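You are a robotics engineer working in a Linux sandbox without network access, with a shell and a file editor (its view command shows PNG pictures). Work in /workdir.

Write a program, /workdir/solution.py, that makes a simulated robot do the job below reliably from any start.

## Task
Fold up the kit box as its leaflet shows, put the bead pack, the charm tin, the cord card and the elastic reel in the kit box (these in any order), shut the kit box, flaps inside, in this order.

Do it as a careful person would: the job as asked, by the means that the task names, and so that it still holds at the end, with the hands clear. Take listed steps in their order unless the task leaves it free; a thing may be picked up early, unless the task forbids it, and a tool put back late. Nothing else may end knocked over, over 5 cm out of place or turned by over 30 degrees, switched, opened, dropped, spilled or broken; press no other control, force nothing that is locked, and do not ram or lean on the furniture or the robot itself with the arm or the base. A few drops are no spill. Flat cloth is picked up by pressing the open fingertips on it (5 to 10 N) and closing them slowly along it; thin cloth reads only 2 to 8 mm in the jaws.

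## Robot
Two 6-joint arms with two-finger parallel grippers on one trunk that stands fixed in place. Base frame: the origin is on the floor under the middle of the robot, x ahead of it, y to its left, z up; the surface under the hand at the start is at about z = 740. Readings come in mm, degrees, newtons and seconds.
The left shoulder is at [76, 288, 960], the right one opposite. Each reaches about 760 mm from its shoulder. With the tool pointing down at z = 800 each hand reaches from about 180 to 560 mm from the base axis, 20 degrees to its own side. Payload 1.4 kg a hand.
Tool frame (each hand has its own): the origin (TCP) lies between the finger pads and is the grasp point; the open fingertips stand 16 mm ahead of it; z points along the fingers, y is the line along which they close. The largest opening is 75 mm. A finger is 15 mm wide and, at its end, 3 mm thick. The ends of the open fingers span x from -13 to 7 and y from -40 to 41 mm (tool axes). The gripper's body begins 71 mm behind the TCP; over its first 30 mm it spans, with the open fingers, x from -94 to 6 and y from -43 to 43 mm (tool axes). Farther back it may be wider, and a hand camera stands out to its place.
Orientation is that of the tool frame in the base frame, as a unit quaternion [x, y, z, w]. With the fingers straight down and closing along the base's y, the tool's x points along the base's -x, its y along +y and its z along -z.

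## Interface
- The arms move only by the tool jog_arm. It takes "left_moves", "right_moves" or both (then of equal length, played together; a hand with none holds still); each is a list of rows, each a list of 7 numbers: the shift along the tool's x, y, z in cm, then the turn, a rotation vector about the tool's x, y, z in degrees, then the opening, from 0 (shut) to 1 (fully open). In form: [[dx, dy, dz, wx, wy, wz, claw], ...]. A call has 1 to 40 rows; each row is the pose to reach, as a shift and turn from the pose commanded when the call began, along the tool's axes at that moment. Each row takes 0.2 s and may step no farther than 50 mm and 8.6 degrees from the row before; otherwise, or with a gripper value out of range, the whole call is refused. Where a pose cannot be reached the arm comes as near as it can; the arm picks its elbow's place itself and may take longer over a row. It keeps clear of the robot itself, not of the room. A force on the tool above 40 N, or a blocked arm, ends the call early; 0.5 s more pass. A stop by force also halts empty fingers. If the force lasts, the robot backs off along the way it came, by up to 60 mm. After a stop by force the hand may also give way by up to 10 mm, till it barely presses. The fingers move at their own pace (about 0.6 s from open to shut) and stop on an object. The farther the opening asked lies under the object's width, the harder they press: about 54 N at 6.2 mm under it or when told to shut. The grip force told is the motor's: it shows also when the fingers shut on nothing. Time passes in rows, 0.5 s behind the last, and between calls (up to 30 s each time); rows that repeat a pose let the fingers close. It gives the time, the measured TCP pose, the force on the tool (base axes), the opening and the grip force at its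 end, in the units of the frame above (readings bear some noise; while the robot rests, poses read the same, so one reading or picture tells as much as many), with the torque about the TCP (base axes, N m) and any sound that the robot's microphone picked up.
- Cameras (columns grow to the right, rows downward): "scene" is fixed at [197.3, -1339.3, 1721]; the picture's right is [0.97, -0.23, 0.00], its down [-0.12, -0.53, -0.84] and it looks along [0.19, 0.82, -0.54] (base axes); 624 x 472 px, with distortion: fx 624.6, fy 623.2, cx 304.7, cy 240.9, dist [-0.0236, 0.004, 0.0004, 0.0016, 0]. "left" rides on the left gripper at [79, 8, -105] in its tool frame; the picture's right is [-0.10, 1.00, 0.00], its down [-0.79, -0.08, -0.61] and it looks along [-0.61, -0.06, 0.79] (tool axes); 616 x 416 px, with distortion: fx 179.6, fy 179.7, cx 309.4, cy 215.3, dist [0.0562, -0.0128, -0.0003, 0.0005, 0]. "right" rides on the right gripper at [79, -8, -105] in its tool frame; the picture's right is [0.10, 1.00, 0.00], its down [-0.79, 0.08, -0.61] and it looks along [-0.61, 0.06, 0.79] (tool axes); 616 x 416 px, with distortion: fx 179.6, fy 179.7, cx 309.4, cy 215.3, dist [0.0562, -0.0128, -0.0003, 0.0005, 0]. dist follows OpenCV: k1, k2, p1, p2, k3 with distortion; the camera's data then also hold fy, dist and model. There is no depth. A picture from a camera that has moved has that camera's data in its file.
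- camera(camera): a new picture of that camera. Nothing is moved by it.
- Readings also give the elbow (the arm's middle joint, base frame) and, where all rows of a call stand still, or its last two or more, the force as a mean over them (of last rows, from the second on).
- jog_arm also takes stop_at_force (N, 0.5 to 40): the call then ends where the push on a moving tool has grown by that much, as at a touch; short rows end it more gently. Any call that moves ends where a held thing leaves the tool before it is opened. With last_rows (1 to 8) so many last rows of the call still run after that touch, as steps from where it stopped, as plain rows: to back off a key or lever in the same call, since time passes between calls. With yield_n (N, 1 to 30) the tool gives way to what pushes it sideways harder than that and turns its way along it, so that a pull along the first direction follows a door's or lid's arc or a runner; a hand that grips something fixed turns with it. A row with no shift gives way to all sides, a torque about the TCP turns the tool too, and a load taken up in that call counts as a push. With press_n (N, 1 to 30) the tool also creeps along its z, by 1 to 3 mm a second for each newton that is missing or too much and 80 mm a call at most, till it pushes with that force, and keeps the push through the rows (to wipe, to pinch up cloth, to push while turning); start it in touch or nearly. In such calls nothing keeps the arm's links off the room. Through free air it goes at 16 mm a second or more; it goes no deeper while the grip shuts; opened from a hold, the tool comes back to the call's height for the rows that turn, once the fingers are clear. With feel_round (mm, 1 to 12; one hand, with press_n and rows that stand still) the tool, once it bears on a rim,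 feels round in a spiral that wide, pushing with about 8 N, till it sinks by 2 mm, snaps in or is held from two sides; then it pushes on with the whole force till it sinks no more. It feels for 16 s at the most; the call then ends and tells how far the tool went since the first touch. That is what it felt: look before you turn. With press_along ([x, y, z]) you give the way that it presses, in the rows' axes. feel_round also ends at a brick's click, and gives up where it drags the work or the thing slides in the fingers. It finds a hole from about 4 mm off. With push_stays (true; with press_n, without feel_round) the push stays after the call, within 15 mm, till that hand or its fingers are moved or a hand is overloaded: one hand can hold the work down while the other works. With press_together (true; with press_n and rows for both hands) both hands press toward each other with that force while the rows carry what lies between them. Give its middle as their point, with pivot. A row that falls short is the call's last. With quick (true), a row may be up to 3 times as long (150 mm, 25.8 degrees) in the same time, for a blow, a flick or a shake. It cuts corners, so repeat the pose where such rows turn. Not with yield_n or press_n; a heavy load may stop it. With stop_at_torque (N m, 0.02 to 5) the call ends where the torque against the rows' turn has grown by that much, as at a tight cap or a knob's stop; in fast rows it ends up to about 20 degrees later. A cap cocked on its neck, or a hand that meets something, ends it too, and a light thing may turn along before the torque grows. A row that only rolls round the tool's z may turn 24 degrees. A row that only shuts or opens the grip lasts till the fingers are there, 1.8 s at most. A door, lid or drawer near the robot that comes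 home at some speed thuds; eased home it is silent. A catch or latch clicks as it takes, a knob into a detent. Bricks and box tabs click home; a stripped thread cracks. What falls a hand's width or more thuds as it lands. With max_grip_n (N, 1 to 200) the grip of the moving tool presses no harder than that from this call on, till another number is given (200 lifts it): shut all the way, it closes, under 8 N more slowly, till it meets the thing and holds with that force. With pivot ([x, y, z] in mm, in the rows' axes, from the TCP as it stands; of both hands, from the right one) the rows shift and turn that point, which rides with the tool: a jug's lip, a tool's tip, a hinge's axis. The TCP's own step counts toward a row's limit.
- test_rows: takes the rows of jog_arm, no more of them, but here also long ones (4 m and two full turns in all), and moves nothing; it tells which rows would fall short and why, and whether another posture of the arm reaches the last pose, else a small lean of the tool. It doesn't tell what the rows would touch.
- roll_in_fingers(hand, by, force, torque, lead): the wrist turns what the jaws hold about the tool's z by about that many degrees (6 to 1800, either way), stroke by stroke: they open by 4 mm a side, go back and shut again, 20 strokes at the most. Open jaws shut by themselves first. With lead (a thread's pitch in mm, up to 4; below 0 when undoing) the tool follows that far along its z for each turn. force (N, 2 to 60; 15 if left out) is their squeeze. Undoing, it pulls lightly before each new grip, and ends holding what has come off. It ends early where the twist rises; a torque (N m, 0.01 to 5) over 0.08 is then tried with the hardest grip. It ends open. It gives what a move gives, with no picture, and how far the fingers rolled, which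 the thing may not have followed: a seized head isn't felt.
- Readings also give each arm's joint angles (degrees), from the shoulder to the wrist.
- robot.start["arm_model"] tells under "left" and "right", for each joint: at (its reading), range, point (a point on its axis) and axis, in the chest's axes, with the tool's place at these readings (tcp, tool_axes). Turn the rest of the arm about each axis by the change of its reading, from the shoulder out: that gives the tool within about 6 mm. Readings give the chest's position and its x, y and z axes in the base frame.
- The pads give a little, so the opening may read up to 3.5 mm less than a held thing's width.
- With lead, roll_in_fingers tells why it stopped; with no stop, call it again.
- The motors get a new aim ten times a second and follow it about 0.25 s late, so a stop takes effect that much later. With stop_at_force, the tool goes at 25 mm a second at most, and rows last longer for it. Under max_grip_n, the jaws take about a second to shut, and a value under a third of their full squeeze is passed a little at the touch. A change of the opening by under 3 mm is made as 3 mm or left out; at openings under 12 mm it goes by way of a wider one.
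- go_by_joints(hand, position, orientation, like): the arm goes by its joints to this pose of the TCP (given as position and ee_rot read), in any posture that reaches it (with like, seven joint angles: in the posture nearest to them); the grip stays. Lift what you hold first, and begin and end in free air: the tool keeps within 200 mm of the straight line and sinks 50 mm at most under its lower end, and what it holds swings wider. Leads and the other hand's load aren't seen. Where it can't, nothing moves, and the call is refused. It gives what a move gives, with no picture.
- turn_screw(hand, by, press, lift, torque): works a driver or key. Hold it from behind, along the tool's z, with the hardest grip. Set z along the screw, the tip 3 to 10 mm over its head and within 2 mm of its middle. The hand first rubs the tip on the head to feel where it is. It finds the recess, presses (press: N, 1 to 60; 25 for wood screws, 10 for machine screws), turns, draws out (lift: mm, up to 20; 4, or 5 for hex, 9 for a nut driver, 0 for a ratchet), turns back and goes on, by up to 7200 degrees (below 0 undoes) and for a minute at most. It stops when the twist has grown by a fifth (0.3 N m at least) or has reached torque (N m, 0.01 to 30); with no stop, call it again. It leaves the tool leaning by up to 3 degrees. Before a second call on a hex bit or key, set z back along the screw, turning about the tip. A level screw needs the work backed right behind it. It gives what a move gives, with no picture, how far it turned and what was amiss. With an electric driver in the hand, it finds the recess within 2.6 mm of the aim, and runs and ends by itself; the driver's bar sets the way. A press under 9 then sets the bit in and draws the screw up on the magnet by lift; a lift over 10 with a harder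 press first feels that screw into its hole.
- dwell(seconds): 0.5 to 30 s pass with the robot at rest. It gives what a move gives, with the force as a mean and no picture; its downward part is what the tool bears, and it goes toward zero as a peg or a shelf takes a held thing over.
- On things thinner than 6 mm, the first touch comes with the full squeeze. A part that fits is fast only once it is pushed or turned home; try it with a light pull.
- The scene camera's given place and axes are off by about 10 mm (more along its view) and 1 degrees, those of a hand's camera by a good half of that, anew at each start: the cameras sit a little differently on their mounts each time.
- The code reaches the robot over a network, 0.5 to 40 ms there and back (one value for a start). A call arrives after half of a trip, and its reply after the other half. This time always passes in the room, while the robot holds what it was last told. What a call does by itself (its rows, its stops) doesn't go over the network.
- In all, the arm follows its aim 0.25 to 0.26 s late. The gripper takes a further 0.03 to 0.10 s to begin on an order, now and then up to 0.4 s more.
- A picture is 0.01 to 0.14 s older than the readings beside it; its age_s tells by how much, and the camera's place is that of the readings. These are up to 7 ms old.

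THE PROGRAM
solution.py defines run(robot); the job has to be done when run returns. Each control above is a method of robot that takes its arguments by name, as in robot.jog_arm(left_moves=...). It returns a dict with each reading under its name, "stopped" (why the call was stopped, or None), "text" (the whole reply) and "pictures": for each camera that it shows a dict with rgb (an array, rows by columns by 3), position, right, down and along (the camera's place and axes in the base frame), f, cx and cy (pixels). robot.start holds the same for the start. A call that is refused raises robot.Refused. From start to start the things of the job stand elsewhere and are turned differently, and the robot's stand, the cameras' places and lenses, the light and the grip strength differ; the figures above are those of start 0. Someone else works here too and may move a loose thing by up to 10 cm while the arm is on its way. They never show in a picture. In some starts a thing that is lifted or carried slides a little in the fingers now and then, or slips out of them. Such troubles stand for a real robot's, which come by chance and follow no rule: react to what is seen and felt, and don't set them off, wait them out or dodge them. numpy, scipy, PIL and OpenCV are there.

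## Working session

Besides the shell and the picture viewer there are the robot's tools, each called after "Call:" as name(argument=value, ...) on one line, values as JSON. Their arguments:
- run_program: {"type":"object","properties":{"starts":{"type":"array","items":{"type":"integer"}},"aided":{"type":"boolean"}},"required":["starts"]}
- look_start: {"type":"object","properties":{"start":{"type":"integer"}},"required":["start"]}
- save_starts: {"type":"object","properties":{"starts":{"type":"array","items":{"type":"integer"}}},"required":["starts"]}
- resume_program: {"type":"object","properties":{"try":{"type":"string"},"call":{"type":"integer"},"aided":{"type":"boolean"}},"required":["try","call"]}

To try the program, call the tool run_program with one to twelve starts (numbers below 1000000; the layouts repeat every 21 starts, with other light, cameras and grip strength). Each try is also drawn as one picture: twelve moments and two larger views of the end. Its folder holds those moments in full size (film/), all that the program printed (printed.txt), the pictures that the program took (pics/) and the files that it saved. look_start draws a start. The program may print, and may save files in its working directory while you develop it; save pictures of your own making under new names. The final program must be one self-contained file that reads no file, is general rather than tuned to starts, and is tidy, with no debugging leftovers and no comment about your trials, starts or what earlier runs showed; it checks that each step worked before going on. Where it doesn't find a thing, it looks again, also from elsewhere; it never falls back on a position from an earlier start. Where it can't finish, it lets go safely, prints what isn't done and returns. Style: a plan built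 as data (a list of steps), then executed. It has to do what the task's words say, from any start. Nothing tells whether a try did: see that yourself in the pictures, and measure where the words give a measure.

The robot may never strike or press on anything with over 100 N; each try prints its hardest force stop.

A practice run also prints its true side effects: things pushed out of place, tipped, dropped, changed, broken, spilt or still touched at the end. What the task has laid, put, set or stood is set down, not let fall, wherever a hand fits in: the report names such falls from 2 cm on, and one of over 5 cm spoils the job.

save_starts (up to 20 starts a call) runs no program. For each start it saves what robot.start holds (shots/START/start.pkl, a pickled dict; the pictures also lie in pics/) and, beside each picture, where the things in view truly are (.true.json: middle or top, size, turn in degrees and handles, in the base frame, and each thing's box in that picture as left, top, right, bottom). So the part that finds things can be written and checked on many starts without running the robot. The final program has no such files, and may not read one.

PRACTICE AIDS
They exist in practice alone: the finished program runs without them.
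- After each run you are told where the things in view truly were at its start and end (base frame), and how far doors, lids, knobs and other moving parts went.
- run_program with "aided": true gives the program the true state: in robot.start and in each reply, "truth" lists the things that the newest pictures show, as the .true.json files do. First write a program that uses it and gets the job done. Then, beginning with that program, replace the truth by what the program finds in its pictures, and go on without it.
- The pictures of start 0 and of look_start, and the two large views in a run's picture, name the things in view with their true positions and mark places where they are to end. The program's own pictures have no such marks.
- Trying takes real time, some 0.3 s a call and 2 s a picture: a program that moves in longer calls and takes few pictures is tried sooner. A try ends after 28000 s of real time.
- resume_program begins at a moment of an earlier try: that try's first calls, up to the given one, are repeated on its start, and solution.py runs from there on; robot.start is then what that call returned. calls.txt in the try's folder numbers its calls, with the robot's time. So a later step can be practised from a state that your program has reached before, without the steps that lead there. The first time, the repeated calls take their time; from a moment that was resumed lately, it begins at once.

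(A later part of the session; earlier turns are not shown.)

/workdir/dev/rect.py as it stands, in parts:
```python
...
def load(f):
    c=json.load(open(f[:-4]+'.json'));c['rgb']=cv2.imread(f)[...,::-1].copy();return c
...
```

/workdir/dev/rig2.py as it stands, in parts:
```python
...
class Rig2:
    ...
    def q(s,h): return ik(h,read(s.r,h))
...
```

```bash
cd /workdir/dev; cat flat.py ba.py rect.py top.py lay.py mont.py; cat ../shots/19/pics/*left.true.json | head -150; ls ../shots/19/pics
```

```text
import sys,json;sys.path.insert(0,'dev')
from lib1 import *
from rect import load,camT,proj,rect
from scipy.optimize import least_squares
from scipy.ndimage import map_coordinates as mc
HALF=[[(0,260),(78,260),(88,225)],[(93,218),(125,206),(125,153),(112,130),(100,116)],[(99,110),(130,110),(138,95),(138,62)],[(139.5,60),(139.5,-60)],[(138,-62),(138,-99),(130,-116),(99,-116)],[(93,-117),(93,-155),(73,-155)],[(68,-158.5),(38,-158.5)],[(34,-155),(0,-155)]]
def samples(H,step=3):
    P=[];N=[];I=[];k=0
    for L in H:
        for a,b in zip(L,L[1:]):
            a=np.array(a,float);b=np.array(b,float);l=np.linalg.norm(b-a);d=(b-a)/l
            for t in np.arange(2.5,l-2,step):
                for s in(1,-1):
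                    p=a+d*t;P.append([s*p[0],p[1],2]);N.append([-s*d[1],d[0],0]);I.append(k)
            k+=1
    return np.array(P),np.array(N),np.array(I)
def feat(rgb):
    f=cv2.GaussianBlur(rgb.astype('f4'),(0,0),0.7);return f
def find(c,T,P,N,R):
    f=c.setdefault('ff',feat(c['rgb']));uv=proj(c,T,P);tn=np.cross(N,[0,0,1]);t=proj(c,T,P+tn*.5)-uv;t/=np.linalg.norm(t,axis=1)[:,None];n=np.column_stack([t[:,1],-t[:,0]]);n*=np.sign(((proj(c,T,P+N*.5)-uv)*n).sum(1))[:,None]
    s=np.arange(-R-3,R+3.01,.5);Q=uv[:,None]+n[:,None]*s[None,:,None]
    v=np.stack([mc(f[...,k],[Q[...,1],Q[...,0]],order=1,cval=np.nan) for k in range(3)],-1)
    rg=v[...,0]-v[...,1];ch=rg/(v.sum(-1)+20)
    g=v[:,4:-8,0]*0+ (v[:,5:-7,0]-v[:,7:-5,0])
    ok=(ch[:,:-12]>0.04)&(ch[:,12:]<-0.03)
    g=np.where(ok,np.nan_to_num(g),0);k=g.argmax(1);i=np.arange(len(k));good=(g[i,k]>8)&(k>0)&(k<g.shape[1]-1)&(((P-T[:3,3])@T[:3,2])>20)&(np.abs(((P-T[:3,3])@T[:3,:2])/((P-T[:3,3])@T[:3,2:3])).max(1)<1.9)
    k=np.clip(k,1,g.shape[1]-2);a,b,d=g[i,k-1],g[i,k],g[i,k+1];off=s[6:-6][k]+.5*np.clip(.5*(a-d)/(a-2*b+d-1e-9),-1,1)
    return uv+n*off[:,None],n,good
def fit(c,T,H=HALF,Rs=(25,15,8,4,3)):
    P,N,I=samples(H)
    for R in Rs:
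        q,n,g=find(c,T,P,N,R)
        mk=lambda x:pose(Rot.from_rotvec(x[3:]/200).as_matrix()@T[:3,:3],T[:3,3]+x[:3])
        r=least_squares(lambda x:np.r_[((proj(c,mk(x),P[g])-q[g])*n[g]).sum(1),x*.01],np.zeros(6),loss='cauchy',f_scale=R/6);T=mk(r.x)
    return T,r.fun[:-6],g
if __name__=='__main__':
    L=pickle.load(open('runs/004_start19/cal.pkl','rb'));B=pose(Rz(-93),[462,67,740]);acc=0;W=0;out=[]
    for e in L:
        c=e['pic'];T0=inv(B)@camT(c);T,res,g=fit(c,T0);D=inv(T0)@T
        print(e['h'],g.sum(),'%.2f'%np.median(abs(res)),(B@T)[:3,3]-camT(c)[:3,3],rotvec((B@T)[:3,:3]@camT(c)[:3,:3].T),ik(e['h'],read(e['r'],e['h']))-ik(e['h'],e['cmd']))
        e['T']=B@T;c.pop('ff')
        im=rect(c,T,3).astype('f4');X,Y=np.meshgrid(np.arange(-160,160,1/3),np.arange(280,-180,-1/3));Xc=(np.stack([X,Y,0*X],-1)-T[:3,3])@T[:3,:3]
        w=((im.max(-1)>75)&(np.abs(Xc[...,:2]/Xc[...,2:]).max(-1)<1.8)&(Xc[...,2]>0)).astype('u1');w=cv2.morphologyEx(w,cv2.MORPH_CLOSE,np.ones((17,17)));w=cv2.erode(w,np.ones((9,9)))/np.maximum(Xc[...,2],20)**6
        acc=acc+im*w[...,None];W=W+w
    pickle.dump(L,open('dev/cal19.pkl','wb'))
    im=(acc/(W[...,None]+1e-30)).astype('u1')[...,::-1].copy()
    for Lq in HALF:
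        for s in(1,-1): cv2.polylines(im,[np.array([[(s*x+160)*3*16,(280-y)*3*16] for x,y in Lq],int)],False,(255,0,0),1,16,4)
    cv2.imwrite('v/a.png',im)
import sys;sys.path.insert(0,'dev')
from flat import *
L=pickle.load(open('dev/cal19.pkl','rb'));B=pose(Rz(-93),[462,67,740])
del L[7]
H=[[(0,260),(74,260),(88,225)],[(93,218),(125,206),(125,153),(112,130),(100,116)],[(99,114),(128,114),(138,95),(138,62)],[(139.5,60),(139.5,-60)],[(138,-62),(138,-99),(130,-116),(99,-116)],[(93,-117),(91,-155),(73,-155)],[(68,-158.5),(38,-158.5)],[(34,-155),(0,-155)]]
CRE=[((-85,64),(85,64)),((-85,-64),(85,-64)),((-85,107),(85,107)),((-80,225),(80,225)),((96.5,-55),(96.5,55)),((-96.5,-55),(-96.5,55)),((92,120),(92,210)),((-92,120),(-92,210)),((102,61),(135,61)),((-102,61),(-135,61)),((102,-61),(135,-61)),((-102,-61),(-135,-61)),((-85,-107),(85,-107)),((-85,-114),(85,-114))]
X,Y=np.meshgrid(np.arange(-160,160,1/3),np.arange(280,-180,-1/3))
for it in range(6):
    D={}
    for e in L:
        c=e['pic'];T,res,g=fit(c,inv(B)@e['T'],H,(5,3));e['T']=B@T
        P,N,I=samples(H);q,n,g=find(c,T,P,N,5);uv=proj(c,T,P);sc=((proj(c,T,P+N)-uv)*n).sum(1);d=((q-uv)*n).sum(1)/sc
        facing=((T[:3,3]-P)*N).sum(1)/np.abs(T[2,3])
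        for i in np.where(g&(sc>0.7))[0]: D.setdefault(I[i],[]).append((abs(P[i,0]),P[i,1],d[i],sc[i],facing[i]))
    k=0;H2=[]
    for Lq in H:
        lines=[]
        for a,b in zip(Lq,Lq[1:]):
            a=np.array(a,float);b=np.array(b,float);d=unit(b-a);n=np.array([-d[1],d[0]]);A=np.array(D.get(k,[(*a,0,1,0),(*b,0,1,0)]));t=(A[:,:2]-a)@d;l=np.linalg.norm(b-a)
            straight=abs(d).min()<1e-6
            r=least_squares(lambda x:np.r_[(x[0]+x[1]*(t/l-.5)*(not straight)-A[:,2])*A[:,3],x[1]*.3],[0,0],loss='cauchy',f_scale=.5).x
            if it==5: print(k,len(A),np.round(r,2).tolist(),'facing',np.median(A[A[:,4]>.3,2]).round(2),'away',np.median(A[A[:,4]<-.3,2]).round(2))
            lines.append((a+n*(r[0]-r[1]/2),b+n*(r[0]+r[1]/2)) if not straight else (a+n*r[0],b+n*r[0]));k+=1
        V=[lines[0][0]]
        for (a,b),(c_,d) in zip(lines,lines[1:]):
            t=np.linalg.solve(np.column_stack([b-a,c_-d]),c_-a);V.append(a+t[0]*(b-a))
        V.append(lines[-1][1]);H2.append([tuple(v) for v in V])
    H=H2
print([np.round(h,1).tolist() for h in H])
acc=0;W=0
for e in L:
    c=e['pic'];T=inv(B)@e['T'];c.pop('ff');im=rect(c,T,3).astype('f4');Xc=(np.stack([X,Y,0*X],-1)-T[:3,3])@T[:3,:3]
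    w=((im.max(-1)>75)&(np.abs(Xc[...,:2]/Xc[...,2:]).max(-1)<1.8)&(Xc[...,2]>0)).astype('u1');w=cv2.morphologyEx(w,cv2.MORPH_CLOSE,np.ones((17,17)));w=cv2.erode(w,np.ones((9,9)))/np.maximum(Xc[...,2],20)**3
    acc=acc+im*w[...,None];W=W+w
im=acc/(W[...,None]+1e-30);G=im[...,0]
from scipy.ndimage import gaussian_filter1d as gf
for a,b in CRE:
    a=np.array(a,float);b=np.array(b,float);n=np.abs(unit(b-a)[::-1]);s=np.arange(-3.5,3.5,.1);Q=(a+np.linspace(0,1,60)[:,None]*(b-a))[:,None]+s[None,:,None]*n
    v=gf(mc(G,[(280-Q[...,1])*3,(Q[...,0]+160)*3],order=1).mean(0),4);print(a,'%.1f'%s[v.argmin()],end='; ')
pickle.dump(L,open('dev/cal19b.pkl','wb'))
im=im.astype('u1')[...,::-1].copy();cv2.imwrite('dev/template.png',im)
# kinematic error models
for h in BASE:
    E=[e for e in L if e['h']==h]
    def model(x,e,lv):
        q=ik(h,read(e['r'],h));T0,P,A=chain(h,q);M=inv(read(e['r'],h))@camT(e['pic']);qq=q+x[:6]
        if lv>=1:
            com=[(P[1]+P[2])/2,(P[2]+P[3])/2,P[4]+T0[:3,2]*40];ms=[1.2,1.0,1.3]
            tau=np.array([sum(np.cross(c-P[j],[0,0,-m*9.8e-3])@A[j] for k,(c,m) in enumerate(zip(com,ms)) if k+1>=min(j,3)) for j in range(6)]);qq=qq+x[15:21]*tau
        if lv>=2: qq=qq+x[21:27]*(ik(h,e['cmd'])-q)
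        if lv>=3: qq=qq+x[27:33]*(q-[30,45,80,30,90,40])/50
        T=fk(h,qq)@M@pose(Rot.from_rotvec(np.radians(x[6:9])).as_matrix(),x[9:12]);return pose(Rz(x[12]),[0,0,0])@T+np.pad(np.array([[x[13]],[x[14]]]),((0,2),(3,0)))
    for lv in range(4):
        def res(x):
            o=[]
            for e in E:
                T=model(x,e,lv);tip=inv(camT(e['pic']))@read(e['r'],h)@[0,0,16,1];o+=[*((T-e['T'])@tip)[:3],*rotvec(T[:3,:3]@e['T'][:3,:3].T)*2]
            return np.r_[o,x[:12]*.1,x[12:15],x[15:]*.2]
        r=least_squares(res,np.zeros(33));o=r.fun[:len(E)*6].reshape(-1,6);print('\n',h,lv,'rms',np.round(np.sqrt((o**2).mean(0))/[1,1,1,2,2,2],2).tolist(),r.x)
import sys,json;sys.path.insert(0,'dev')
from lib0 import *
from scipy.optimize import least_squares
def load(f):
    c=json.load(open(f[:-4]+'.json'));c['rgb']=cv2.imread(f)[...,::-1].copy();return c
def camT(c): return pose(np.column_stack([c['right'],c['down'],c['along']]),c['position'])
def proj(c,T,P):
    X=(P-T[:3,3])@T[:3,:3];x=X[...,0]/X[...,2];y=X[...,1]/X[...,2];k1,k2,p1,p2,k3=c['dist'];r=x*x+y*y;d=1+k1*r+k2*r*r+k3*r**3
    return np.stack([c['f']*(x*d+2*p1*x*y+p2*(r+2*x*x))+c['cx'],c['fy']*(y*d+p1*(r+2*y*y)+2*p2*x*y)+c['cy']],-1)
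def rect(c,T,s=3,z=2):
    X,Y=np.meshgrid(np.arange(-160,160,1/s),np.arange(280,-180,-1/s));uv=proj(c,T,np.stack([X,Y,0*X+z],-1)).astype('f4')
    return cv2.remap(c['rgb'],uv[...,0],uv[...,1],cv2.INTER_CUBIC)
if __name__=='__main__':
    B=pose(rv([0,0,1],-111),[410,123,740]);out=[]
    for f in ['runs/003_start2/pics/000_scene.png','runs/003_start2/pics/002_left.png']:
        c=load(f);im=rect(c,inv(B)@camT(c),2.5)
        out.append(im[...,::-1])
    cv2.imwrite('v/a.png',np.hstack(out))
import sys;sys.path.insert(0,'dev')
from rect import *
out=[]
for s in range(20):
    c=load(f'shots/{s}/pics/000_scene.png');T=camT(c)
    Y,X=np.meshgrid(np.arange(700,-600,-3.6),np.arange(1000,100,-3.6));uv=proj(c,T,np.stack([X,Y,0*X+740],-1)).astype('f4')
    im=cv2.remap(c['rgb'],uv[...,0],uv[...,1],cv2.INTER_LINEAR)[...,::-1].copy()
    px=lambda x,y:(int((700-y)/3.6),int((1000-x)/3.6))
    for y in(-300,0,300): cv2.line(im,px(100,y),px(1000,y),(0,255,255),1)
    for x in(300,600): cv2.line(im,px(x,700),px(x,-600),(0,255,255),1)
    cv2.putText(im,str(s),(3,20),0,.7,(0,0,255),2);out.append(im)
cv2.imwrite('v/a.png',np.vstack([np.hstack(out[i:i+4]) for i in range(0,20,4)]))
import json,glob,numpy as np,cv2
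img=np.full((4*300,5*330,3),255,np.uint8)
def things(s):
    d={}
    for c in('scene','left','right'):
        j=json.load(open(f'/workdir/shots/{s}/pics/000_{c}.true.json'))
        for t in (j if isinstance(j,list) else j['things']): d[t['name']]=t
    return d
for s in range(20):
    d=things(s)
    o=np.array([(s%5)*330,(s//5)*300])
    px=lambda p:(o+[165+(60-p[1])*.36,295-(p[0]-50)*.36]).astype(int)
    def poly(c,yaw,pts,col):
        a=np.radians(yaw);R=np.array([[np.cos(a),-np.sin(a)],[np.sin(a),np.cos(a)]])
        cv2.polylines(img,[np.array([px(c[:2]+R@p) for p in np.array(pts,float)])],True,col,1)
    b=d['kit box'];c=np.array(b['centre'])
    poly(c,b['yaw'],[(-91,-157),(91,-157),(96,-116),(139,-116),(139,113),(126,150),(126,206),(87,225),(74,260),(-74,260),(-87,225),(-126,206),(-126,150),(-139,113),(-139,-116),(-96,-116)],(200,0,200))
    poly(c,b['yaw'],[(-96,-64),(96,-64),(96,64),(-96,64)],(200,0,200))
    for n,t in d.items():
        if n.startswith('kit box') or 'centre' not in t: continue
        w,h=t['size'][0]/2,t['size'][1]/2
        poly(np.array(t['centre']),t['yaw'],[(-w,-h),(w,-h),(w,h),(-w,h)],(0,100,0))
    for y in(300,-300): cv2.circle(img,tuple(px([60,y])),3,(0,0,0),-1)
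    for x in(300,600): cv2.line(img,tuple(px([x,450])),tuple(px([x,-350])),(220,220,220))
    cv2.line(img,tuple(px([100,0])),tuple(px([850,0])),(220,220,220))
    cv2.putText(img,f"{s} {c[:2]} {b['yaw']}",tuple(o+[5,15]),0,.45,(0,0,0))
cv2.imwrite('/workdir/v/a.png',img)
import sys,cv2,numpy as np
def mont(files,out,cols,scale=1.0,labels=None):
    ims=[]
    for i,f in enumerate(files):
        im=cv2.imread(f) if isinstance(f,str) else f
        im=cv2.resize(im,None,fx=scale,fy=scale,interpolation=cv2.INTER_AREA if scale<1 else cv2.INTER_CUBIC)
        if labels: cv2.putText(im,str(labels[i]),(4,16),0,0.55,(0,255,255),2)
        ims.append(im)
    h=max(i.shape[0] for i in ims);w=max(i.shape[1] for i in ims)
    rows=(len(ims)+cols-1)//cols
    M=np.zeros((rows*h,cols*w,3),np.uint8)
    for k,im in enumerate(ims):
        M[k//cols*h:k//cols*h+im.shape[0],k%cols*w:k%cols*w+im.shape[1]]=im
    cv2.imwrite(out,M)
if __name__=='__main__':
    mont(sys.argv[4:],sys.argv[1],int(sys.argv[2]),float(sys.argv[3]),[f.split('/')[-1][:-4] for f in sys.argv[4:]])
{"time_s": 0.0, "things": [{"name": "kit box", "centre": [462.0, 67.0, 741.0], "size": [193.0, 128.0, 3.0], "yaw": -93.0, "tilt": 0, "foot_top_z": [740.0, 743.0], "box": [270, 186, 354, 231]}, {"name": "bead pack", "centre": [333.0, -183.0, 754.0], "size": [58.0, 30.0, 17.0], "yaw": -81.0, "tilt": 0, "foot_top_z": [746.0, 763.0], "box": [167, 162, 205, 185]}, {"name": "kit box inside", "top": [464.0, 67.0, 743.0], "size": [166.0, 91.0], "yaw": -93.0}, {"name": "charm tin", "centre": [402.0, -173.0, 754.0], "size": [43.0, 43.0, 17.0], "yaw": -81.0, "tilt": 0, "foot_top_z": [746.0, 763.0], "box": [195, 192, 219, 212]}, {"name": "cord card", "centre": [476.0, -162.0, 754.0], "size": [62.0, 32.0, 17.0], "yaw": -81.0, "tilt":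 0, "foot_top_z": [746.0, 763.0], "box": [209, 218, 238, 233]}, {"name": "elastic reel", "centre": [550.0, -151.0, 754.0], "size": [46.0, 46.0, 16.0], "yaw": -81.0, "tilt": 0, "foot_top_z": [746.0, 762.0]}, {"name": "beige goods board", "centre": [442.0, -167.0, 743.0], "size": [100.0, 290.0, 6.0], "yaw": -81.0, "tilt": 0, "foot_top_z": [740.0, 746.0], "box": [154, 149, 244, 242]}, {"name": "kit box inner wall", "centre": [327.0, 74.0, 741.0], "handles": [[314.0, 75.0, 741.0]], "moves": "turns", "axis": [0.06, 1.0, 0.0], "pivot": [348.0, 73.0, 741.0], "now": 0.0, "shut_open": [90.0, 0.0], "box": [267, 144, 357, 169]}, {"name": "kit box wall top", "centre": [351.0, 73.0, 741.0], "moves": "turns", "axis": [0.06, 1.0, 0.0], "pivot": [355.0, 73.0, 741.0], "now": -0.0, "shut_open": [90.0, 0.0], "box": [269, 166, 355, 172]}, {"name": "kit box front wall", "centre": [376.0, 72.0, 741.0], "moves": "turns", "axis": [0.06, 1.0, 0.0], "pivot": [398.0, 70.0, 741.0], "now": -0.0, "shut_open": [90.0, 0.0], "box": [267, 168, 357, 190]}, {"name": "kit box right front ear", "centre": [367.0, -46.0, 741.0], "handles": [[347.0, -41.0, 741.0]], "moves": "turns", "axis": [0.06, 1.0, 0.0], "pivot": [394.0, -48.0, 741.0], "now": -0.0, "shut_open": [90.0, 0.0], "box": [250, 168, 270, 192]}, {"name": "kit box left front ear", "centre": [381.0, 190.0, 741.0], "handles": [[360.0, 182.0, 741.0]], "moves": "turns", "axis": [0.06, 1.0, 0.0], "pivot": [408.0, 189.0, 741.0], "now": -0.0, "shut_open": [90.0, 0.0], "box": [355, 163, 374, 187]}, {"name": "kit box right side", "centre": [455.0, -51.0, 741.0], "moves": "turns", "axis": [-1.0, 0.06, 0.0], "pivot": [456.0, -30.0, 741.0], "now": 0.0, "shut_open": [90.0, 0.0], "box": [252, 191, 278, 231]}, {"name": "kit box left side", "centre": [469.0, 185.0,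 741.0], "moves": "turns", "axis": [1.0, -0.06, 0.0], "pivot": [468.0, 163.0, 741.0], "now": 0.0, "shut_open": [90.0, 0.0], "box": [348, 185, 372, 226]}, {"name": "kit box right back ear", "centre": [540.0, -56.0, 741.0], "handles": [[558.0, -53.0, 741.0]], "moves": "turns", "axis": [-0.06, -1.0, 0.0], "pivot": [516.0, -55.0, 741.0], "now": 0.0, "shut_open": [90.0, 0.0], "box": [265, 230, 280, 243]}, {"name": "kit box back wall", "centre": [548.0, 62.0, 741.0], "moves": "turns", "axis": [-0.06, -1.0, 0.0], "pivot": [526.0, 63.0, 741.0], "now": -0.0, "shut_open": [90.0, 0.0], "box": [278, 227, 348, 242]}]}000_left.json
000_left.png
000_left.true.json
000_right.json
000_right.png
000_right.true.json
000_scene.json
000_scene.png
000_scene.true.json
```

View /workdir/start0/pics/000_scene.png

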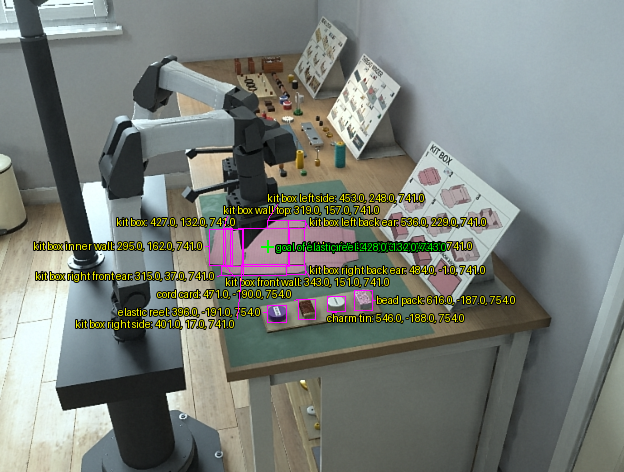

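```bash
cd /workdir; ls runs; for r in 024 029 032 042; do ls runs/${r}*/pics | head -40 | tr '\n' ' '; echo; done; /usr/bin/env python3 dev/mont.py v/a.png 3 0.9 runs/024*/pics/*left.png | head; cat runs/024*/printed.txt | cut -c1-200 | tail -30
```

```text
002_start1
003_start2
004_start19
005_start19
006_start19
007_start19
008_start19
009_start19
010_start19
011_start19
012_start19
013_start19
014_start19
015_start19
016_start19
017_start19
018_start19
019_start19
020_start19
021_start19
022_start19
023_start19
024_start19
025_start19
026_start19
027_start19
028_start19
029_start19
030_start19
031_start19
032_start19
033_start19
034_start19
035_start19
036_start19
037_start19
038_start19
039_start19
040_start19
041_start19
042_start19
043_start19
087_left.json 087_left.png 095_left.json 095_left.png 096_left.json 096_left.png 103_left.json 103_left.png 106_left.json 106_left.png 127_right.json 127_right.png 148_left.json 148_left.png 149_right.json 149_right.png 
208_left.json 208_left.png 219_right.json 219_right.png 220_left.json 220_left.png 
281_left.json 281_left.png 293_left.json 293_left.png 310_left.json 310_left.png 
330_right.json 330_right.png 334_right.json 334_right.png 336_right.json 336_right.png 338_right.json 338_right.png 340_right.json 340_right.png 342_right.json 342_right.png 344_right.json 344_right.png 346_right.json 346_right.png 348_right.json 348_right.png 350_right.json 350_right.png 
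dragged t94 l tip [ 14.  -28.9   2.2] e [-0.1 -0.2  0.2] F [0.9 7.  5.1] g 75 | rfe=-9 lfe=-9 rs=80 ls=78 rbe=-9 lbe=-9 | [ 16.8 -13.3   1. ] -86.0 
goal (415, 60, -70) got [427.0, 67.0, 742.0] -86.0
dragged t100 l tip [ -4.  -16.    2.2] e [0.2 0.7 0.2] F [1.1 6.5 5.5] g 75 | rfe=-9 lfe=-9 rs=80 ls=78 rbe=-9 lbe=-9 | [ 4.4 -8.3  1. ] -87.0 
goal (410, 60, -90) got [419.0, 62.0, 742.0] -87.0
over t112 r tip [ 105.2 -103.9   25.9] e [ 1.4 -1.1 -1.1] F [0.5 0.1 1.7] g 42 | rfe=-9 lfe=-9 rs=80 ls=78 rbe=-9 lbe=-9 | [0. 0. 1.] -87.0 
fork t114 r tip [  80.6 -102.4   26.4] e [ 1.4 -5.1 -0.6] F [ 4.2 -3.3  1.8] g 5 | rfe=22 lfe=-9 rs=86 ls=78 rbe=-9 lbe=-9 | [0. 0. 1.] -87.0 
ear t121 r tip [ 90.7 -14.   24.6] e [-2.2  5.7 -2.4] F [-4.3  3.8 -3.6] g 6 | rfe=165 lfe=-9 rs=83 ls=78 rbe=-9 lbe=-9 | [0. 0. 1.] -87.0 
back t124 r tip [ 59.6 -62.   26.2] e [ 1.5 -1.  -0.8] F [-0.8  1.6 -1. ] g 5 | rfe=86 lfe=-9 rs=80 ls=78 rbe=-9 lbe=-9 | [0. 0. 1.] -87.0 
== front ear t125 | rfe=84 lfe=-9 rs=71 ls=78 rbe=-9 lbe=-9 | [-0.1 -1.   1. ] -87.0 
ear25 t133 r tip [85.3 95.2 11.7] e [ 1.5 -2.1 -1.3] F [  5.4 -13.5   1.3] g 0 | rfe=84 lfe=-9 rs=79 ls=78 rbe=32 lbe=-9 rlw=1 | [-0.1 -1.   1. ] -87.0 
ear80 t134 r tip [66.9 69.3 23. ] e [ 0.9  1.4 -4.4] F [-0.2  4.4 -1.4] g 0 | rfe=84 lfe=-9 rs=79 ls=78 rbe=99 lbe=-9 rlw=1 | [-0.1 -1.   1. ] -87.0 
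ear140 t136 r tip [84.3 34.2 26.5] e [ 3.7  3.9 -3.5] F [-3.1  8.6 -0.8] g 0 | rfe=84 lfe=-9 rs=71 ls=78 rbe=162 lbe=-9 rlw=1 | [-0.1 -1.   1. ] -87.0 
ear165 t138 r tip [99.8 25.5 26.8] e [ 3.8  3.2 -3.2] F [-3.6  5.  -1.6] g 0 | rfe=84 lfe=-9 rs=62 ls=78 rbe=172 lbe=-9 rlw=1 | [-0.1 -1.   1. ] -87.0 
== back ear t140 | rfe=84 lfe=-9 rs=64 ls=78 rbe=90 lbe=-9 rlw=1 | [-0.1 -1.   1. ] -87.0 
over t151 l tip [-104.  -103.7   27. ] e [-0.1 -0.8  0. ] F [-1.   0.2  3.3] g 41 | rfe=84 lfe=-9 rs=64 ls=78 rbe=90 lbe=-9 rlw=1 | [-0.  0.  1.] -87.0 
fork t153 l tip [ -79.1 -100.7   25.7] e [ 0.1 -3.3 -1.3] F [-2.8 -3.3  0.5] g 6 | rfe=84 lfe=26 rs=64 ls=89 rbe=90 lbe=-9 rlw=1 | [-0.9  1.1  1. ] -87.0 
ear t160 l tip [-92.  -17.9  25.3] e [ 0.8  1.8 -1.7] F [ 1.4  0.1 -1.2] g 6 | rfe=84 lfe=165 rs=64 ls=84 rbe=90 lbe=-9 rlw=1 | [-0.9  1.1  1. ] -87.0 
back t163 l tip [-58.2 -62.2  27.3] e [-0.1 -1.2  0.3] F [ 1.3  3.6 -2. ] g 6 | rfe=84 lfe=87 rs=64 ls=83 rbe=90 lbe=-9 rlw=1 | [-0.9  1.1  1. ] -87.0 
== front ear t164 | rfe=84 lfe=84 rs=64 ls=83 rbe=90 lbe=-9 rlw=1 | [-0.9  1.1  1. ] -87.0 
ear25 t172 l tip [-78.1  99.   14.3] e [3.1 1.7 1.3] F [-0.4  1.2 -1. ] g 0 | rfe=84 lfe=84 rs=64 ls=84 rbe=90 lbe=39 rlw=1 | [-0.9  1.1  1. ] -87.0 
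ear80 t173 l tip [-62.4  67.7  23.3] e [-1.8 -0.3 -4.1] F [ 1.1  8.4 -3.2] g 0 | rfe=84 lfe=84 rs=64 ls=82 rbe=90 lbe=98 rlw=1 | [-0.9  1.1  1. ] -87.0 
ear140 t175 l tip [-78.3  32.5  28. ] e [-3.7  2.1 -2. ] F [ 0.5  4.7 -1.1] g 0 | rfe=84 lfe=84 rs=64 ls=79 rbe=90 lbe=155 rlw=1 | [-0.9  1.1  1. ] -87.0 
ear165 t176 l tip [-93.7  24.3  27.9] e [-3.8  2.  -2.1] F [ 2.9  7.5 -0.9] g 0 | rfe=84 lfe=84 rs=64 ls=73 rbe=90 lbe=170 rlw=1 | [-0.9  1.1  1. ] -87.0 
== back ear t179 | rfe=84 lfe=84 rs=64 ls=73 rbe=90 lbe=88 rlw=1 | [-0.9  1.1  1. ] -87.0 
== end t192 | rfe=84 lfe=84 rs=64 ls=73 rbe=90 lbe=88 rlw=1 | [ 0.9 -1.1  2. ] -88.0 
```

```bash
cd /workdir; python3 dev/mont.py v/a.png 3 1.0 runs/024*/pics/{087_left,106_left,127_right,148_left,149_right}.png runs/029*/pics/{208_left,219_right,220_left}.png runs/032*/pics/310_left.png; python3 dev/mont.py v/b.png 3 1.0 runs/042*/pics/{330,336,342,350}_right.png runs/026*/pics/*.png runs/035*/pics/*_left.png; ls runs/026*/pics runs/035*/pics
```

```text
runs/026_start19/pics:
159_left.json
159_left.png
160_left.json
160_left.png
163_left.json
163_left.png
191_left.json
191_left.png
193_left.json
193_left.png
194_right.json
194_right.png
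196_left.json
196_left.png
197_right.json
197_right.png

runs/035_start19/pics:
312_left.json
312_left.png
315_left.json
315_left.png
319_left.json
319_left.png
320_right.json
320_right.png
323_left.json
323_left.png
325_left.json
325_left.png
327_left.json
327_left.png
329_left.json
329_left.png
331_left.json
331_left.png
334_left.json
334_left.png
336_left.json
336_left.png
338_left.json
338_left.png
340_left.json
340_left.png
342_left.json
342_left.png
343_right.json
343_right.png
347_left.json
347_left.png
348_right.json
348_right.png
350_left.json
350_left.png
352_left.json
352_left.png
354_left.json
354_left.png
356_left.json
356_left.png
358_left.json
358_left.png
360_left.json
360_left.png
361_right.json
361_right.png
363_left.json
363_left.png
365_left.json
365_left.png
368_left.json
368_left.png
369_right.json
369_right.png
```

View /workdir/v/a.png

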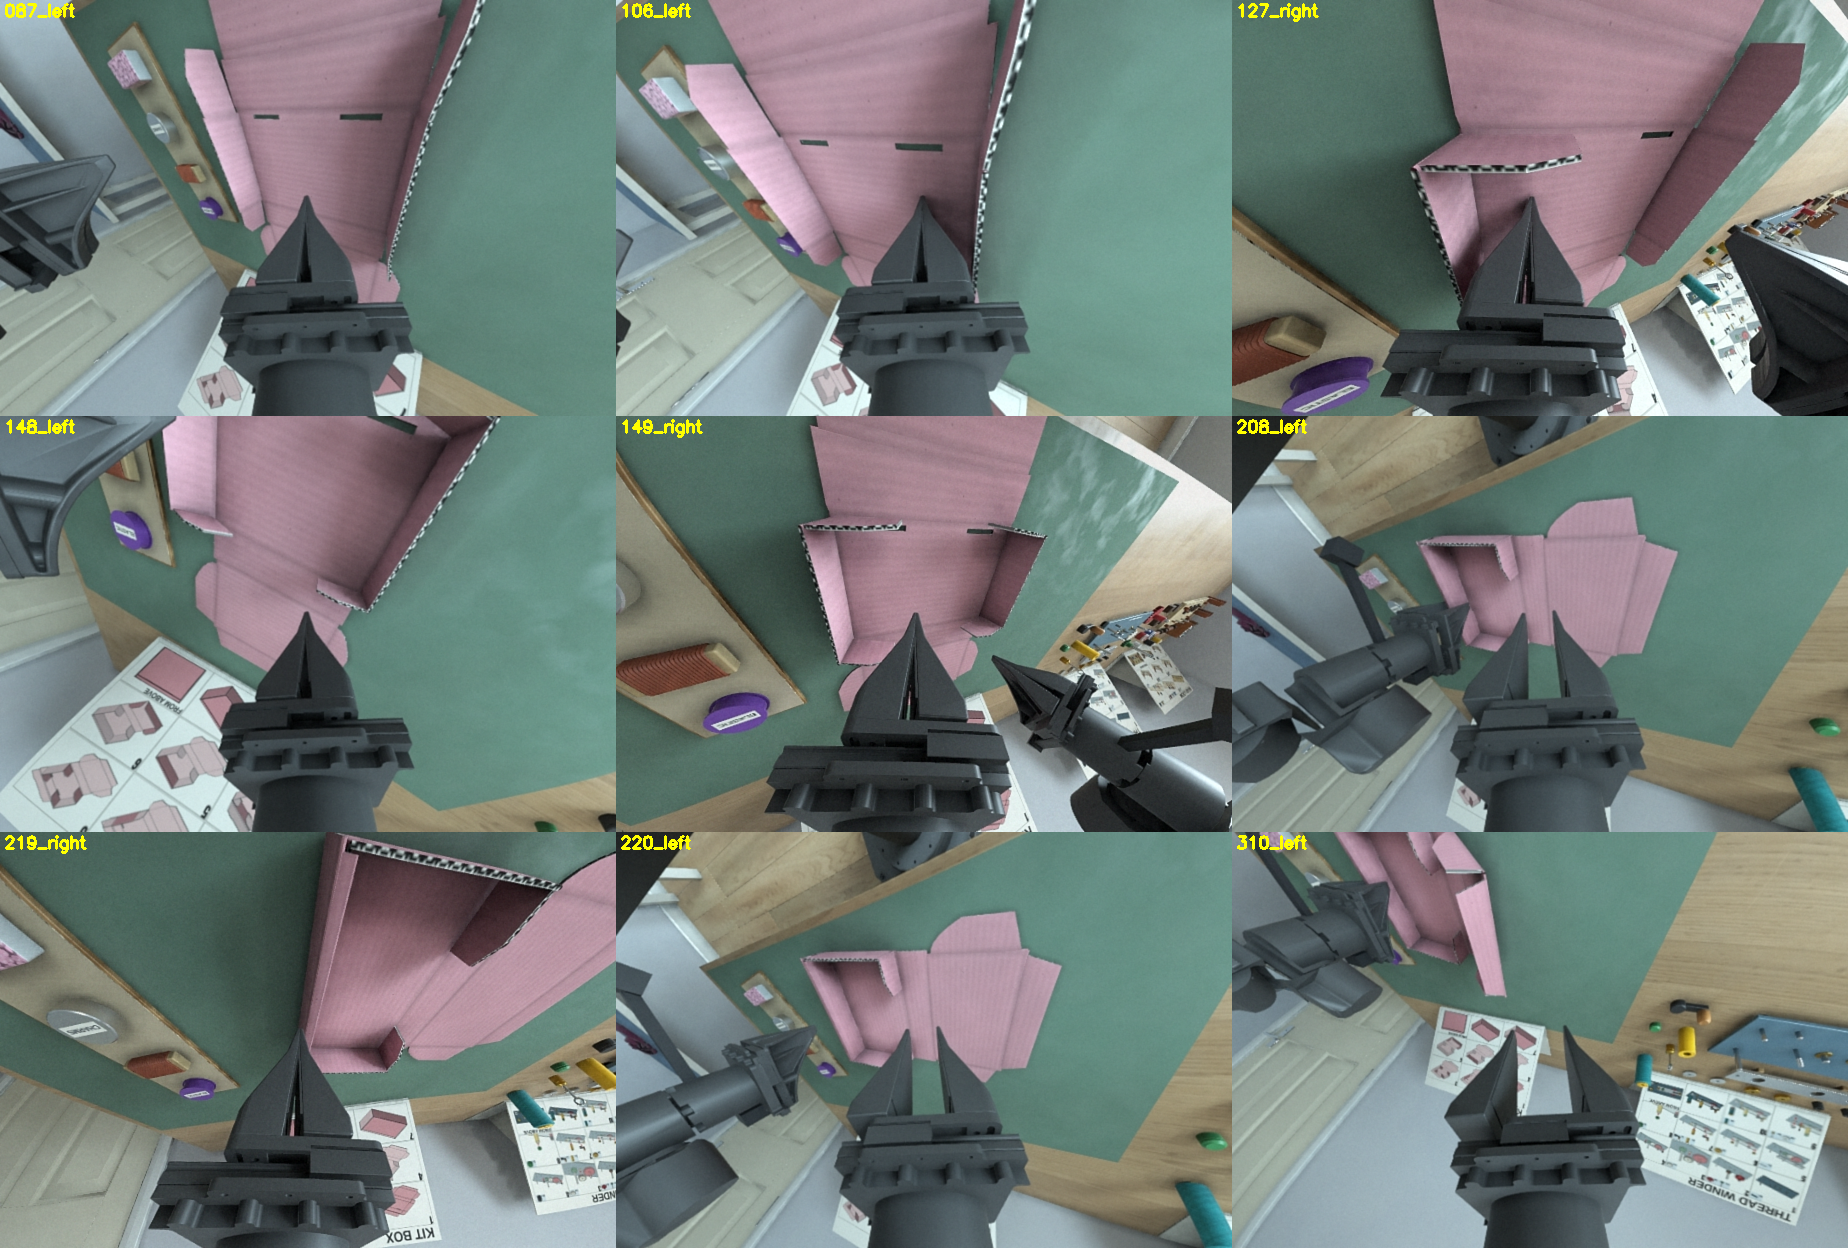

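View /workdir/v/b.png

```text
read_image /workdir/v/b.png failed: ret.returncode=1, ret.stderr=b'convert: the picture is 1848x4992 pixels; each side may be at most 4096\n'
```

```bash
mkdir -p /workdir/src; cd /workdir; cat > src/a_geometry.py <<'EOF'
"""Fold up the kit box, put the four goods into it and shut it.

Lengths are in mm, angles in degrees and forces in N.  The box frame has its
origin on the table under the middle of the box's floor, x toward its right
side, y toward its lid and z up.  The job is the list PLAN at the end.
"""
import itertools
from dataclasses import dataclass, field

import cv2
import numpy as np
from scipy import ndimage, sparse
from scipy.spatial.transform import Rotation

HANDS = ("left", "right")
OTHER = {"left": "right", "right": "left"}
SIGN = {"left": -1.0, "right": 1.0}
TABLE = 740.0
X, Y, Z = np.eye(3)


class Failed(Exception):
    """A step did not have its effect."""


# ---------------------------------------------------------------- geometry

def cos(angle):
    return np.cos(np.radians(angle))


def sin(angle):
    return np.sin(np.radians(angle))


def bearing(x, y):
    return np.degrees(np.arctan2(y, x))


def wrap(angle):
    return (angle + 180.0) % 360.0 - 180.0


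def norm(v):
    return np.linalg.norm(v, axis=-1)


def unit(v):
    v = np.asarray(v, float)
    return v / np.maximum(norm(v), 1e-9)[..., None]


def turn(axis, angle):
    """The rotation by an angle about a unit axis."""
    x, y, z = axis
    skew = np.array([[0, -z, y], [z, 0, -x], [-y, x, 0]], float)
    return np.eye(3) + sin(angle) * skew + (1 - cos(angle)) * skew @ skew


def rotation_vector(R):
    return np.degrees(Rotation.from_matrix(R).as_rotvec())


def pose(R=np.eye(3), p=(0, 0, 0)):
    T = np.eye(4)
    T[:3, :3], T[:3, 3] = R, p
    return T


def shift(x=0.0, y=0.0, z=0.0):
    return pose(p=(x, y, z))


def inverse(T):
    return pose(T[:3, :3].T, -T[:3, :3].T @ T[:3, 3])


def apply(T, points):
    return np.asarray(points, float) @ T[:3, :3].T + T[:3, 3]


def about(point, axis, angle):
    """The turn about an axis through a point."""
    R = turn(axis, angle)
    return pose(R, point - R @ point)


def blend(A, B, share):
    step = rotation_vector(A[:3, :3].T @ B[:3, :3])
    return pose(A[:3, :3] @ turn(unit(step), share * norm(step)),
                A[:3, 3] + share * (B[:3, 3] - A[:3, 3]))


def steps_between(A, B, mm, degrees):
    """How many steps of at most that size lead from one pose to another."""
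    D = inverse(A) @ B
    return max(1, int(np.ceil(max(norm(D[:3, 3]) / mm, norm(rotation_vector(D[:3, :3])) / degrees))))


def on_table(places):
    """The frames at places (x, y, yaw) on the table."""
    places = np.asarray(places, float)
    T = np.zeros(places.shape[:-1] + (4, 4))
    T[..., 0, 0] = T[..., 1, 1] = cos(places[..., 2])
    T[..., 1, 0] = sin(places[..., 2])
    T[..., 0, 1] = -T[..., 1, 0]
    T[..., :2, 3] = places[..., :2]
    T[..., 2, 2:] = 1.0, TABLE
    T[..., 3, 3] = 1.0
    return T


def grid(*ranges):
    return np.stack(np.meshgrid(*ranges, indexing="ij"), -1).reshape(-1, len(ranges)).astype(float)


# ---------------------------------------------------------------- the arms

SHOULDER = {"left": np.array([60.0, 300.0, 960.0]), "right": np.array([60.0, -300.0, 960.0])}
SHOULDER_LINK, UPPER_ARM, FOREARM, FOREARM_BEND, WRIST_LINK = 20.0, 264.0, 252.2, 13.76, 74.0
WRIST_TO_TCP = np.array([44.0, 0.0, 166.3])
LIMITS = np.array([[-148, 173], [-88, 118], [2, 175], [-88, 88], [2, 178], [-118, 118]], float)
APEX = np.array([6.5, 0.0, 15.5])       # the point of the shut fingers, in the tool frame
OPENING = 75.0


def arm_chain(hand, q):
    """The tool's pose, and a point on each joint's axis with that axis."""
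    s = SIGN[hand]
    swing = turn(Z, s * q[0])
    shoulder = SHOULDER[hand] + SHOULDER_LINK * swing[:, 0]
    elbow = shoulder + UPPER_ARM * (swing @ turn(Y, q[1]))[:, 2]
    knuckle = elbow + FOREARM * (swing @ turn(Y, q[1] + q[2] - FOREARM_BEND))[:, 2]
    pitched = swing @ turn(Y, q[1] + q[2] + q[3])
    wrist = knuckle + WRIST_LINK * pitched[:, 2]
    R = pitched @ turn(X, s * (q[4] - 90)) @ turn(Z, s * q[5])
    points = np.array([SHOULDER[hand], shoulder, elbow, knuckle, wrist, wrist])
    axes = np.array([s * Z, swing[:, 1], swing[:, 1], swing[:, 1], s * pitched[:, 0], s * R[:, 2]])
    return pose(R, wrist + R @ WRIST_TO_TCP), points, axes


def tool_at(hand, q):
    return arm_chain(hand, q)[0]


def joints_for(hand, T):
    """The joint angles for tool poses; out of reach, the elbow's comes out overstretched."""
    s, R = SIGN[hand], T[..., :3, :3]
    w = T[..., :3, 3] - R @ WRIST_TO_TCP - SHOULDER[hand]
    heading = bearing(w[..., 0], w[..., 1])
    c, n = cos(heading)[..., None], sin(heading)[..., None]
    ahead, aside = c * R[..., 0, :] + n * R[..., 1, :], c * R[..., 1, :] - n * R[..., 0, :]
    yaw = -np.degrees(np.arcsin(np.clip(aside[..., 2], -1, 1)))
    pitch = bearing(R[..., 2, 2], ahead[..., 2]) % 360
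    roll = bearing(aside[..., 1], aside[..., 0])
    out = np.hypot(w[..., 0], w[..., 1]) - SHOULDER_LINK - WRIST_LINK * sin(pitch)
    up = w[..., 2] - WRIST_LINK * cos(pitch)
    span = np.hypot(out, up)
    cosine = (span ** 2 - UPPER_ARM ** 2 - FOREARM ** 2) / (2 * UPPER_ARM * FOREARM)
    bend = np.degrees(np.arccos(np.clip(cosine, -1, 1)))
    lift = bearing(up, out) - bearing(UPPER_ARM + FOREARM * cos(bend), FOREARM * sin(bend))
    elbow = bend + FOREARM_BEND - np.maximum(span - UPPER_ARM - FOREARM, 0)
    return np.stack([s * heading, lift, elbow, pitch - lift - elbow, 90 + s * yaw, s * roll], -1)


def joint_slack(q):
    """How far the joints stay from their limits and the elbow from being straight."""
    slack = np.minimum(q - LIMITS[:, 0], LIMITS[:, 1] - q).min(-1)
    return np.minimum(slack, 0.6 * (q[..., 2] - FOREARM_BEND - 18))


def hand_balls(hand):
    """Spheres (x, y, z, radius) in the tool frame that cover a gripper and its camera."""
    body = [(x, y, -86, 22) for x in (-76, -44, -12) for y in (-25, 25)]
    neck = [(-44, 0, z, 33) for z in (-120, -145)] + [(-44, 0, -166, 40)]
    camera = [(80, -8 * SIGN[hand], -116, 24), (45, 0, -125, 10), (15, 0, -125, 10)]
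    fingers = [(-20, 0, -50, 22), (-50, 0, -58, 20), (-8, 0, -18, 14)]
    return np.array(body + neck + camera + fingers, float)


BALLS = {hand: hand_balls(hand) for hand in HANDS}


def hands_apart(left, right):
    """The gap between the two hands at these tool poses."""
    a, b = apply(left, BALLS["left"][:, :3]), apply(right, BALLS["right"][:, :3])
    return (norm(a[:, None] - b) - BALLS["left"][:, 3, None] - BALLS["right"][:, 3]).min()


def attitude(toward, lean, pitch=0.0, side=1):
    """A downward tool whose jaws close along the bearing `toward` and which leans that way.

    The camera sits to the left of that bearing (side 1) or to its right (-1),
    and the hand also pitches toward the camera.
    """
    upright = np.column_stack([side * Y, side * X, -Z])
    return turn(Z, toward) @ turn(Y, lean) @ upright @ turn(Y, -pitch)


def reach(point, R, across=0.0):
    """The tool pose that brings the fingers' point, or one beside it along the jaws, to a point."""
    return pose(R, np.asarray(point, float) - R @ (APEX + across * Y))


def tip_of(T):
    return apply(T, APEX)


EOF
cat > src/b_card.py <<'EOF'
# ---------------------------------------------------------------- the box's card

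HALF_CARD = 1.5


@dataclass
class Panel:
    """A convex piece of the flat blank; it folds up about a crease through `hinge`."""
    parent: str
    hinge: tuple
    outward: tuple
    corners: np.ndarray

    def __post_init__(self):
        self.hinge = np.array([*self.hinge, HALF_CARD], float)
        self.outward = np.array([*self.outward, 0], float)
        self.axis = np.cross(self.outward, Z)
        self.corners = np.array(self.corners, float)
        self.width = ((self.corners - self.hinge[:2]) @ self.outward[:2]).max()
        edges = np.roll(self.corners, -1, 0) - self.corners
        self.normals = unit(edges[:, ::-1] * (1, -1))
        self.bounds = (self.normals * self.corners).sum(1)

    def covers(self, points):
        return (points[..., :2] @ self.normals.T <= self.bounds).all(-1)


def make_panels():
    def both(half):
        return half + [(-x, y) for x, y in half[::-1]]

    panels = {
        "floor": Panel(None, (0, 0), (0, 1), both([(96.5, -64), (96.5, 64)])),
        "front wall": Panel("floor", (0, -64), (0, -1), both([(96.5, -107), (96.5, -64)])),
        "wall top": Panel("front wall", (0, -107), (0, -1), both([(93.5, -114), (93.5, -107)])),
        "inner wall": Panel("wall top", (0, -114), (0, -1), both([(90.9, -154.8), (93.5, -114)])),
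        "back wall": Panel("floor", (0, 64), (0, 1), both([(96, 64), (96, 107)])),
        "lid": Panel("back wall", (0, 107), (0, 1), both([(92, 107), (92, 225)])),
        "flap": Panel("lid", (0, 225), (0, 1), both([(86.9, 225), (74.5, 260)])),
    }
    side = [(96.5, -61), (139.6, -61), (139.6, 61), (96.5, 61)]
    front_ear = [(99, -116.3), (127.8, -116.3), (137.8, -96.2), (137.8, -61), (99, -61)]
    back_ear = [(99, 61), (137.4, 61), (137.4, 93.7), (127, 113.8), (99, 113.8)]
    wing = [(92, 114), (99.2, 116.6), (113.4, 129.9), (126.1, 152.9), (126.1, 206.2), (92, 218.7)]
    for hand, s in SIGN.items():
        for name, parent, (x, y), outward, corners in (
                ("side", "floor", (96.5, 0), (s, 0), side),
                ("front ear", f"{hand} side", (118, -61), (0, -1), front_ear),
                ("back ear", f"{hand} side", (118, 61), (0, 1), back_ear),
                ("wing", "lid", (92, 180), (s, 0), wing)):
            mirrored = (np.array(corners) * (s, 1))[::int(s)]
            panels[f"{hand} {name}"] = Panel(parent, (s * x, y), outward, mirrored)
    return panels


PANELS = make_panels()
NAMES = list(PANELS)
CREASES = NAMES[1:]


def lineage(name):
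    """A panel and those that it hangs on."""
    return [name] + lineage(PANELS[name].parent) if name else []


MOVED_BY = np.array([[crease in lineage(name) for crease in CREASES] for name in NAMES])


def fold(angles):
    """Each panel's place in the box frame, as a motion from where it lies in the flat blank."""
    places = {"floor": np.eye(4)}
    for name in CREASES:
        panel = PANELS[name]
        places[name] = places[panel.parent] @ about(panel.hinge, panel.axis, angles.get(name, 0.0))
    return places


def rim_samples(spacing=4.0):
    """Points round the panels: their panel, place, outward normal and whether the card is cut there."""
    owners, points, normals = [], [], []
    for index, panel in enumerate(PANELS.values()):
        for a, b, normal in zip(panel.corners, np.roll(panel.corners, -1, 0), panel.normals):
            for along in np.arange(3.0, norm(b - a) - 2.5, spacing):
                point = a + along * unit(b - a)
                if not (point[1] < -150 and 32 < abs(point[0]) < 74):       # the tabs
                    owners.append(index)
                    points.append([*point, HALF_CARD])
                    normals.append([*normal, 0.0])
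    owners, points, normals = np.array(owners), np.array(points), np.array(normals)
    creased = np.any([panel.covers(points + 0.5 * normals) for panel in PANELS.values()], axis=0)
    return owners, points + HALF_CARD * normals * creased[:, None], normals, ~creased


def face_samples(spacing=12.0):
    """Points within the panels, with their panel."""
    points = grid(np.arange(-132, 133, spacing), np.arange(-150, 256, spacing), [HALF_CARD])
    owners = np.full(len(points), -1)
    for index, panel in enumerate(PANELS.values()):
        owners[(points[:, :2] @ panel.normals.T <= panel.bounds - 3).all(1)] = index
    return owners[owners >= 0], points[owners >= 0]


RIM_OWNER, RIM_POINT, RIM_NORMAL, RIM_CUT = rim_samples()
FACE_OWNER, FACE_POINT = face_samples()


def carried(places, owners, points):
    """Points of the flat blank, moved with their panels."""
    return np.einsum("nij,nj->ni", places[owners, :3, :3], points) + places[owners, :3, 3]


def first_card(places, eye, rays):
    """How many times its length each ray from the eye goes till it meets the card."""
    nearest = np.full(len(rays), np.inf)
    for panel, place in zip(PANELS.values(), places):
        start, way = apply(inverse(place), eye), rays @ place[:3, :3]
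        face = HALF_CARD + np.sign(start[2] - HALF_CARD) * HALF_CARD
        far = (face - start[2]) / np.where(abs(way[:, 2]) < 1e-9, 1e-9, way[:, 2])
        hit = (far > 0) & (far < nearest) & panel.covers(start + far[:, None] * way)
        nearest[hit] = far[hit]
    return nearest


EOF
python3 - <<'EOF'
import pickle,numpy as np
L=pickle.load(open('/workdir/dev/cal19.pkl','rb'))
e=L[0];print(len(L),e.keys());print({k:v for k,v in e['pic'].items() if k!='rgb'});print({k:v for k,v in e['r'].items() if k not in('pictures','text','truth')})
print([ (e['h'],e['r'][e['h']+'_finger_gap']) for e in L])
s=pickle.load(open('/workdir/shots/3/start.pkl','rb'));print(s.keys());print({k:v for k,v in s['pictures']['left'].items() if k!='rgb'})
EOF
```

```text
28 dict_keys(['h', 'r', 'pic', 'cmd', 'T'])
{'position': array([289.1, 122.9, 898.8]), 'right': array([-0.0569,  0.9502, -0.3063]), 'down': array([0.4899, 0.2938, 0.8207]), 'along': array([ 0.8699, -0.1034, -0.4823]), 'f': 179.6, 'cx': 309.4, 'cy': 215.3, 'fy': 179.7, 'dist': array([ 0.0562, -0.0128, -0.0003,  0.0005,  0.    ]), 'model': 'radial', 'age_s': 0.108}
{'stopped': None, 'clock': 6.6, 'left_position': [403.8, 108.9, 834.8], 'left_ee_rot': [-0.105, 0.965, -0.156, 0.185], 'left_wrist_force': [-1.4, 1.4, 0.8], 'left_mean force': [-0.98, 1.24, 1.62], 'left_torque': [-0.01, 0.09, -0.05], 'left_finger_gap': 74.9, 'left_grasp_force': 0.1, 'left_joint angles': [23.1, 19.5, 0.0, 120.0, 13.0, 85.0, 36.8], 'left_elbow': [158.9, 257.9, 1209.0], 'right_position': [299.6, -297.6, 949.3], 'right_ee_rot': [0.002, 1.0, 0.002, -0.004], 'right_wrist_force': [3.1, 1.0, 1.2], 'right_mean force': [3.61, 0.91, 1.16], 'right_torque': [0.06, 0.02, -0.03], 'right_finger_gap': 74.9, 'right_grasp_force': 0.1, 'right_joint angles': [0.4, 3.4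, 0.0, 108.1, 68.9, 89.8, 0.5], 'right_elbow': [95.9, -300.0, 1224.1], 'chest position': [0.0, -0.0, 960.1], 'chest axes': [[1.0, 0.0, 0.0], [0.0, 1.0, 0.0], [0.0, 0.0, 1.0]]}
[('left', 74.9), ('left', 38.0), ('left', 0.0), ('left', 74.9), ('left', 38.0), ('left', 0.0), ('left', 74.9), ('left', 38.0), ('left', 0.0), ('left', 74.9), ('left', 38.0), ('left', 0.0), ('left', 74.9), ('left', 38.0), ('right', 74.9), ('right', 38.0), ('right', 0.0), ('right', 74.9), ('right', 38.0), ('right', 0.0), ('right', 74.9), ('right', 38.0), ('right', 0.0), ('right', 74.9), ('right', 38.0), ('right', 0.0), ('right', 74.6), ('right', 37.6)]
dict_keys(['stopped', 'text', 'clock', 'left_position', 'left_ee_rot', 'left_wrist_force', 'left_torque', 'left_finger_gap', 'left_grasp_force', 'left_joint angles', 'left_elbow', 'right_position', 'right_ee_rot', 'right_wrist_force', 'right_torque', 'right_finger_gap', 'right_grasp_force', 'right_joint angles', 'right_elbow', 'chest position', 'chest axes', 'pictures', 'arm_model'])
{'position': array([ 178.1,  101.4, 1114.2]), 'right': array([ 1.00e-01,  9.95e-01, -1.00e-04]), 'down': array([ 0.7804, -0.0783,  0.6205]), 'along': array([ 0.6174, -0.0621, -0.7843]), 'f': 179.6, 'cx': 309.4, 'cy': 215.3, 'fy': 179.7, 'dist': array([ 0.0562, -0.0128, -0.0003,  0.0005,  0.    ]), 'model': 'radial', 'age_s': 0.036}
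```

```bash
cd /workdir; python3 - <<'EOF'
import pickle,numpy as np,cv2
L=pickle.load(open('/workdir/dev/cal19.pkl','rb'))
out=[]
for h in('left','right'):
    S=np.array([e['pic']['rgb'] for e in L if e['h']==h][:8]);m=np.median(S,0).astype('u1')
    out.append(cv2.resize(m[170:330,220:400,::-1],None,fx=5,fy=5,interpolation=cv2.INTER_CUBIC))
cv2.imwrite('v/a.png',np.hstack(out))
EOF
```

```text
(no output)
```

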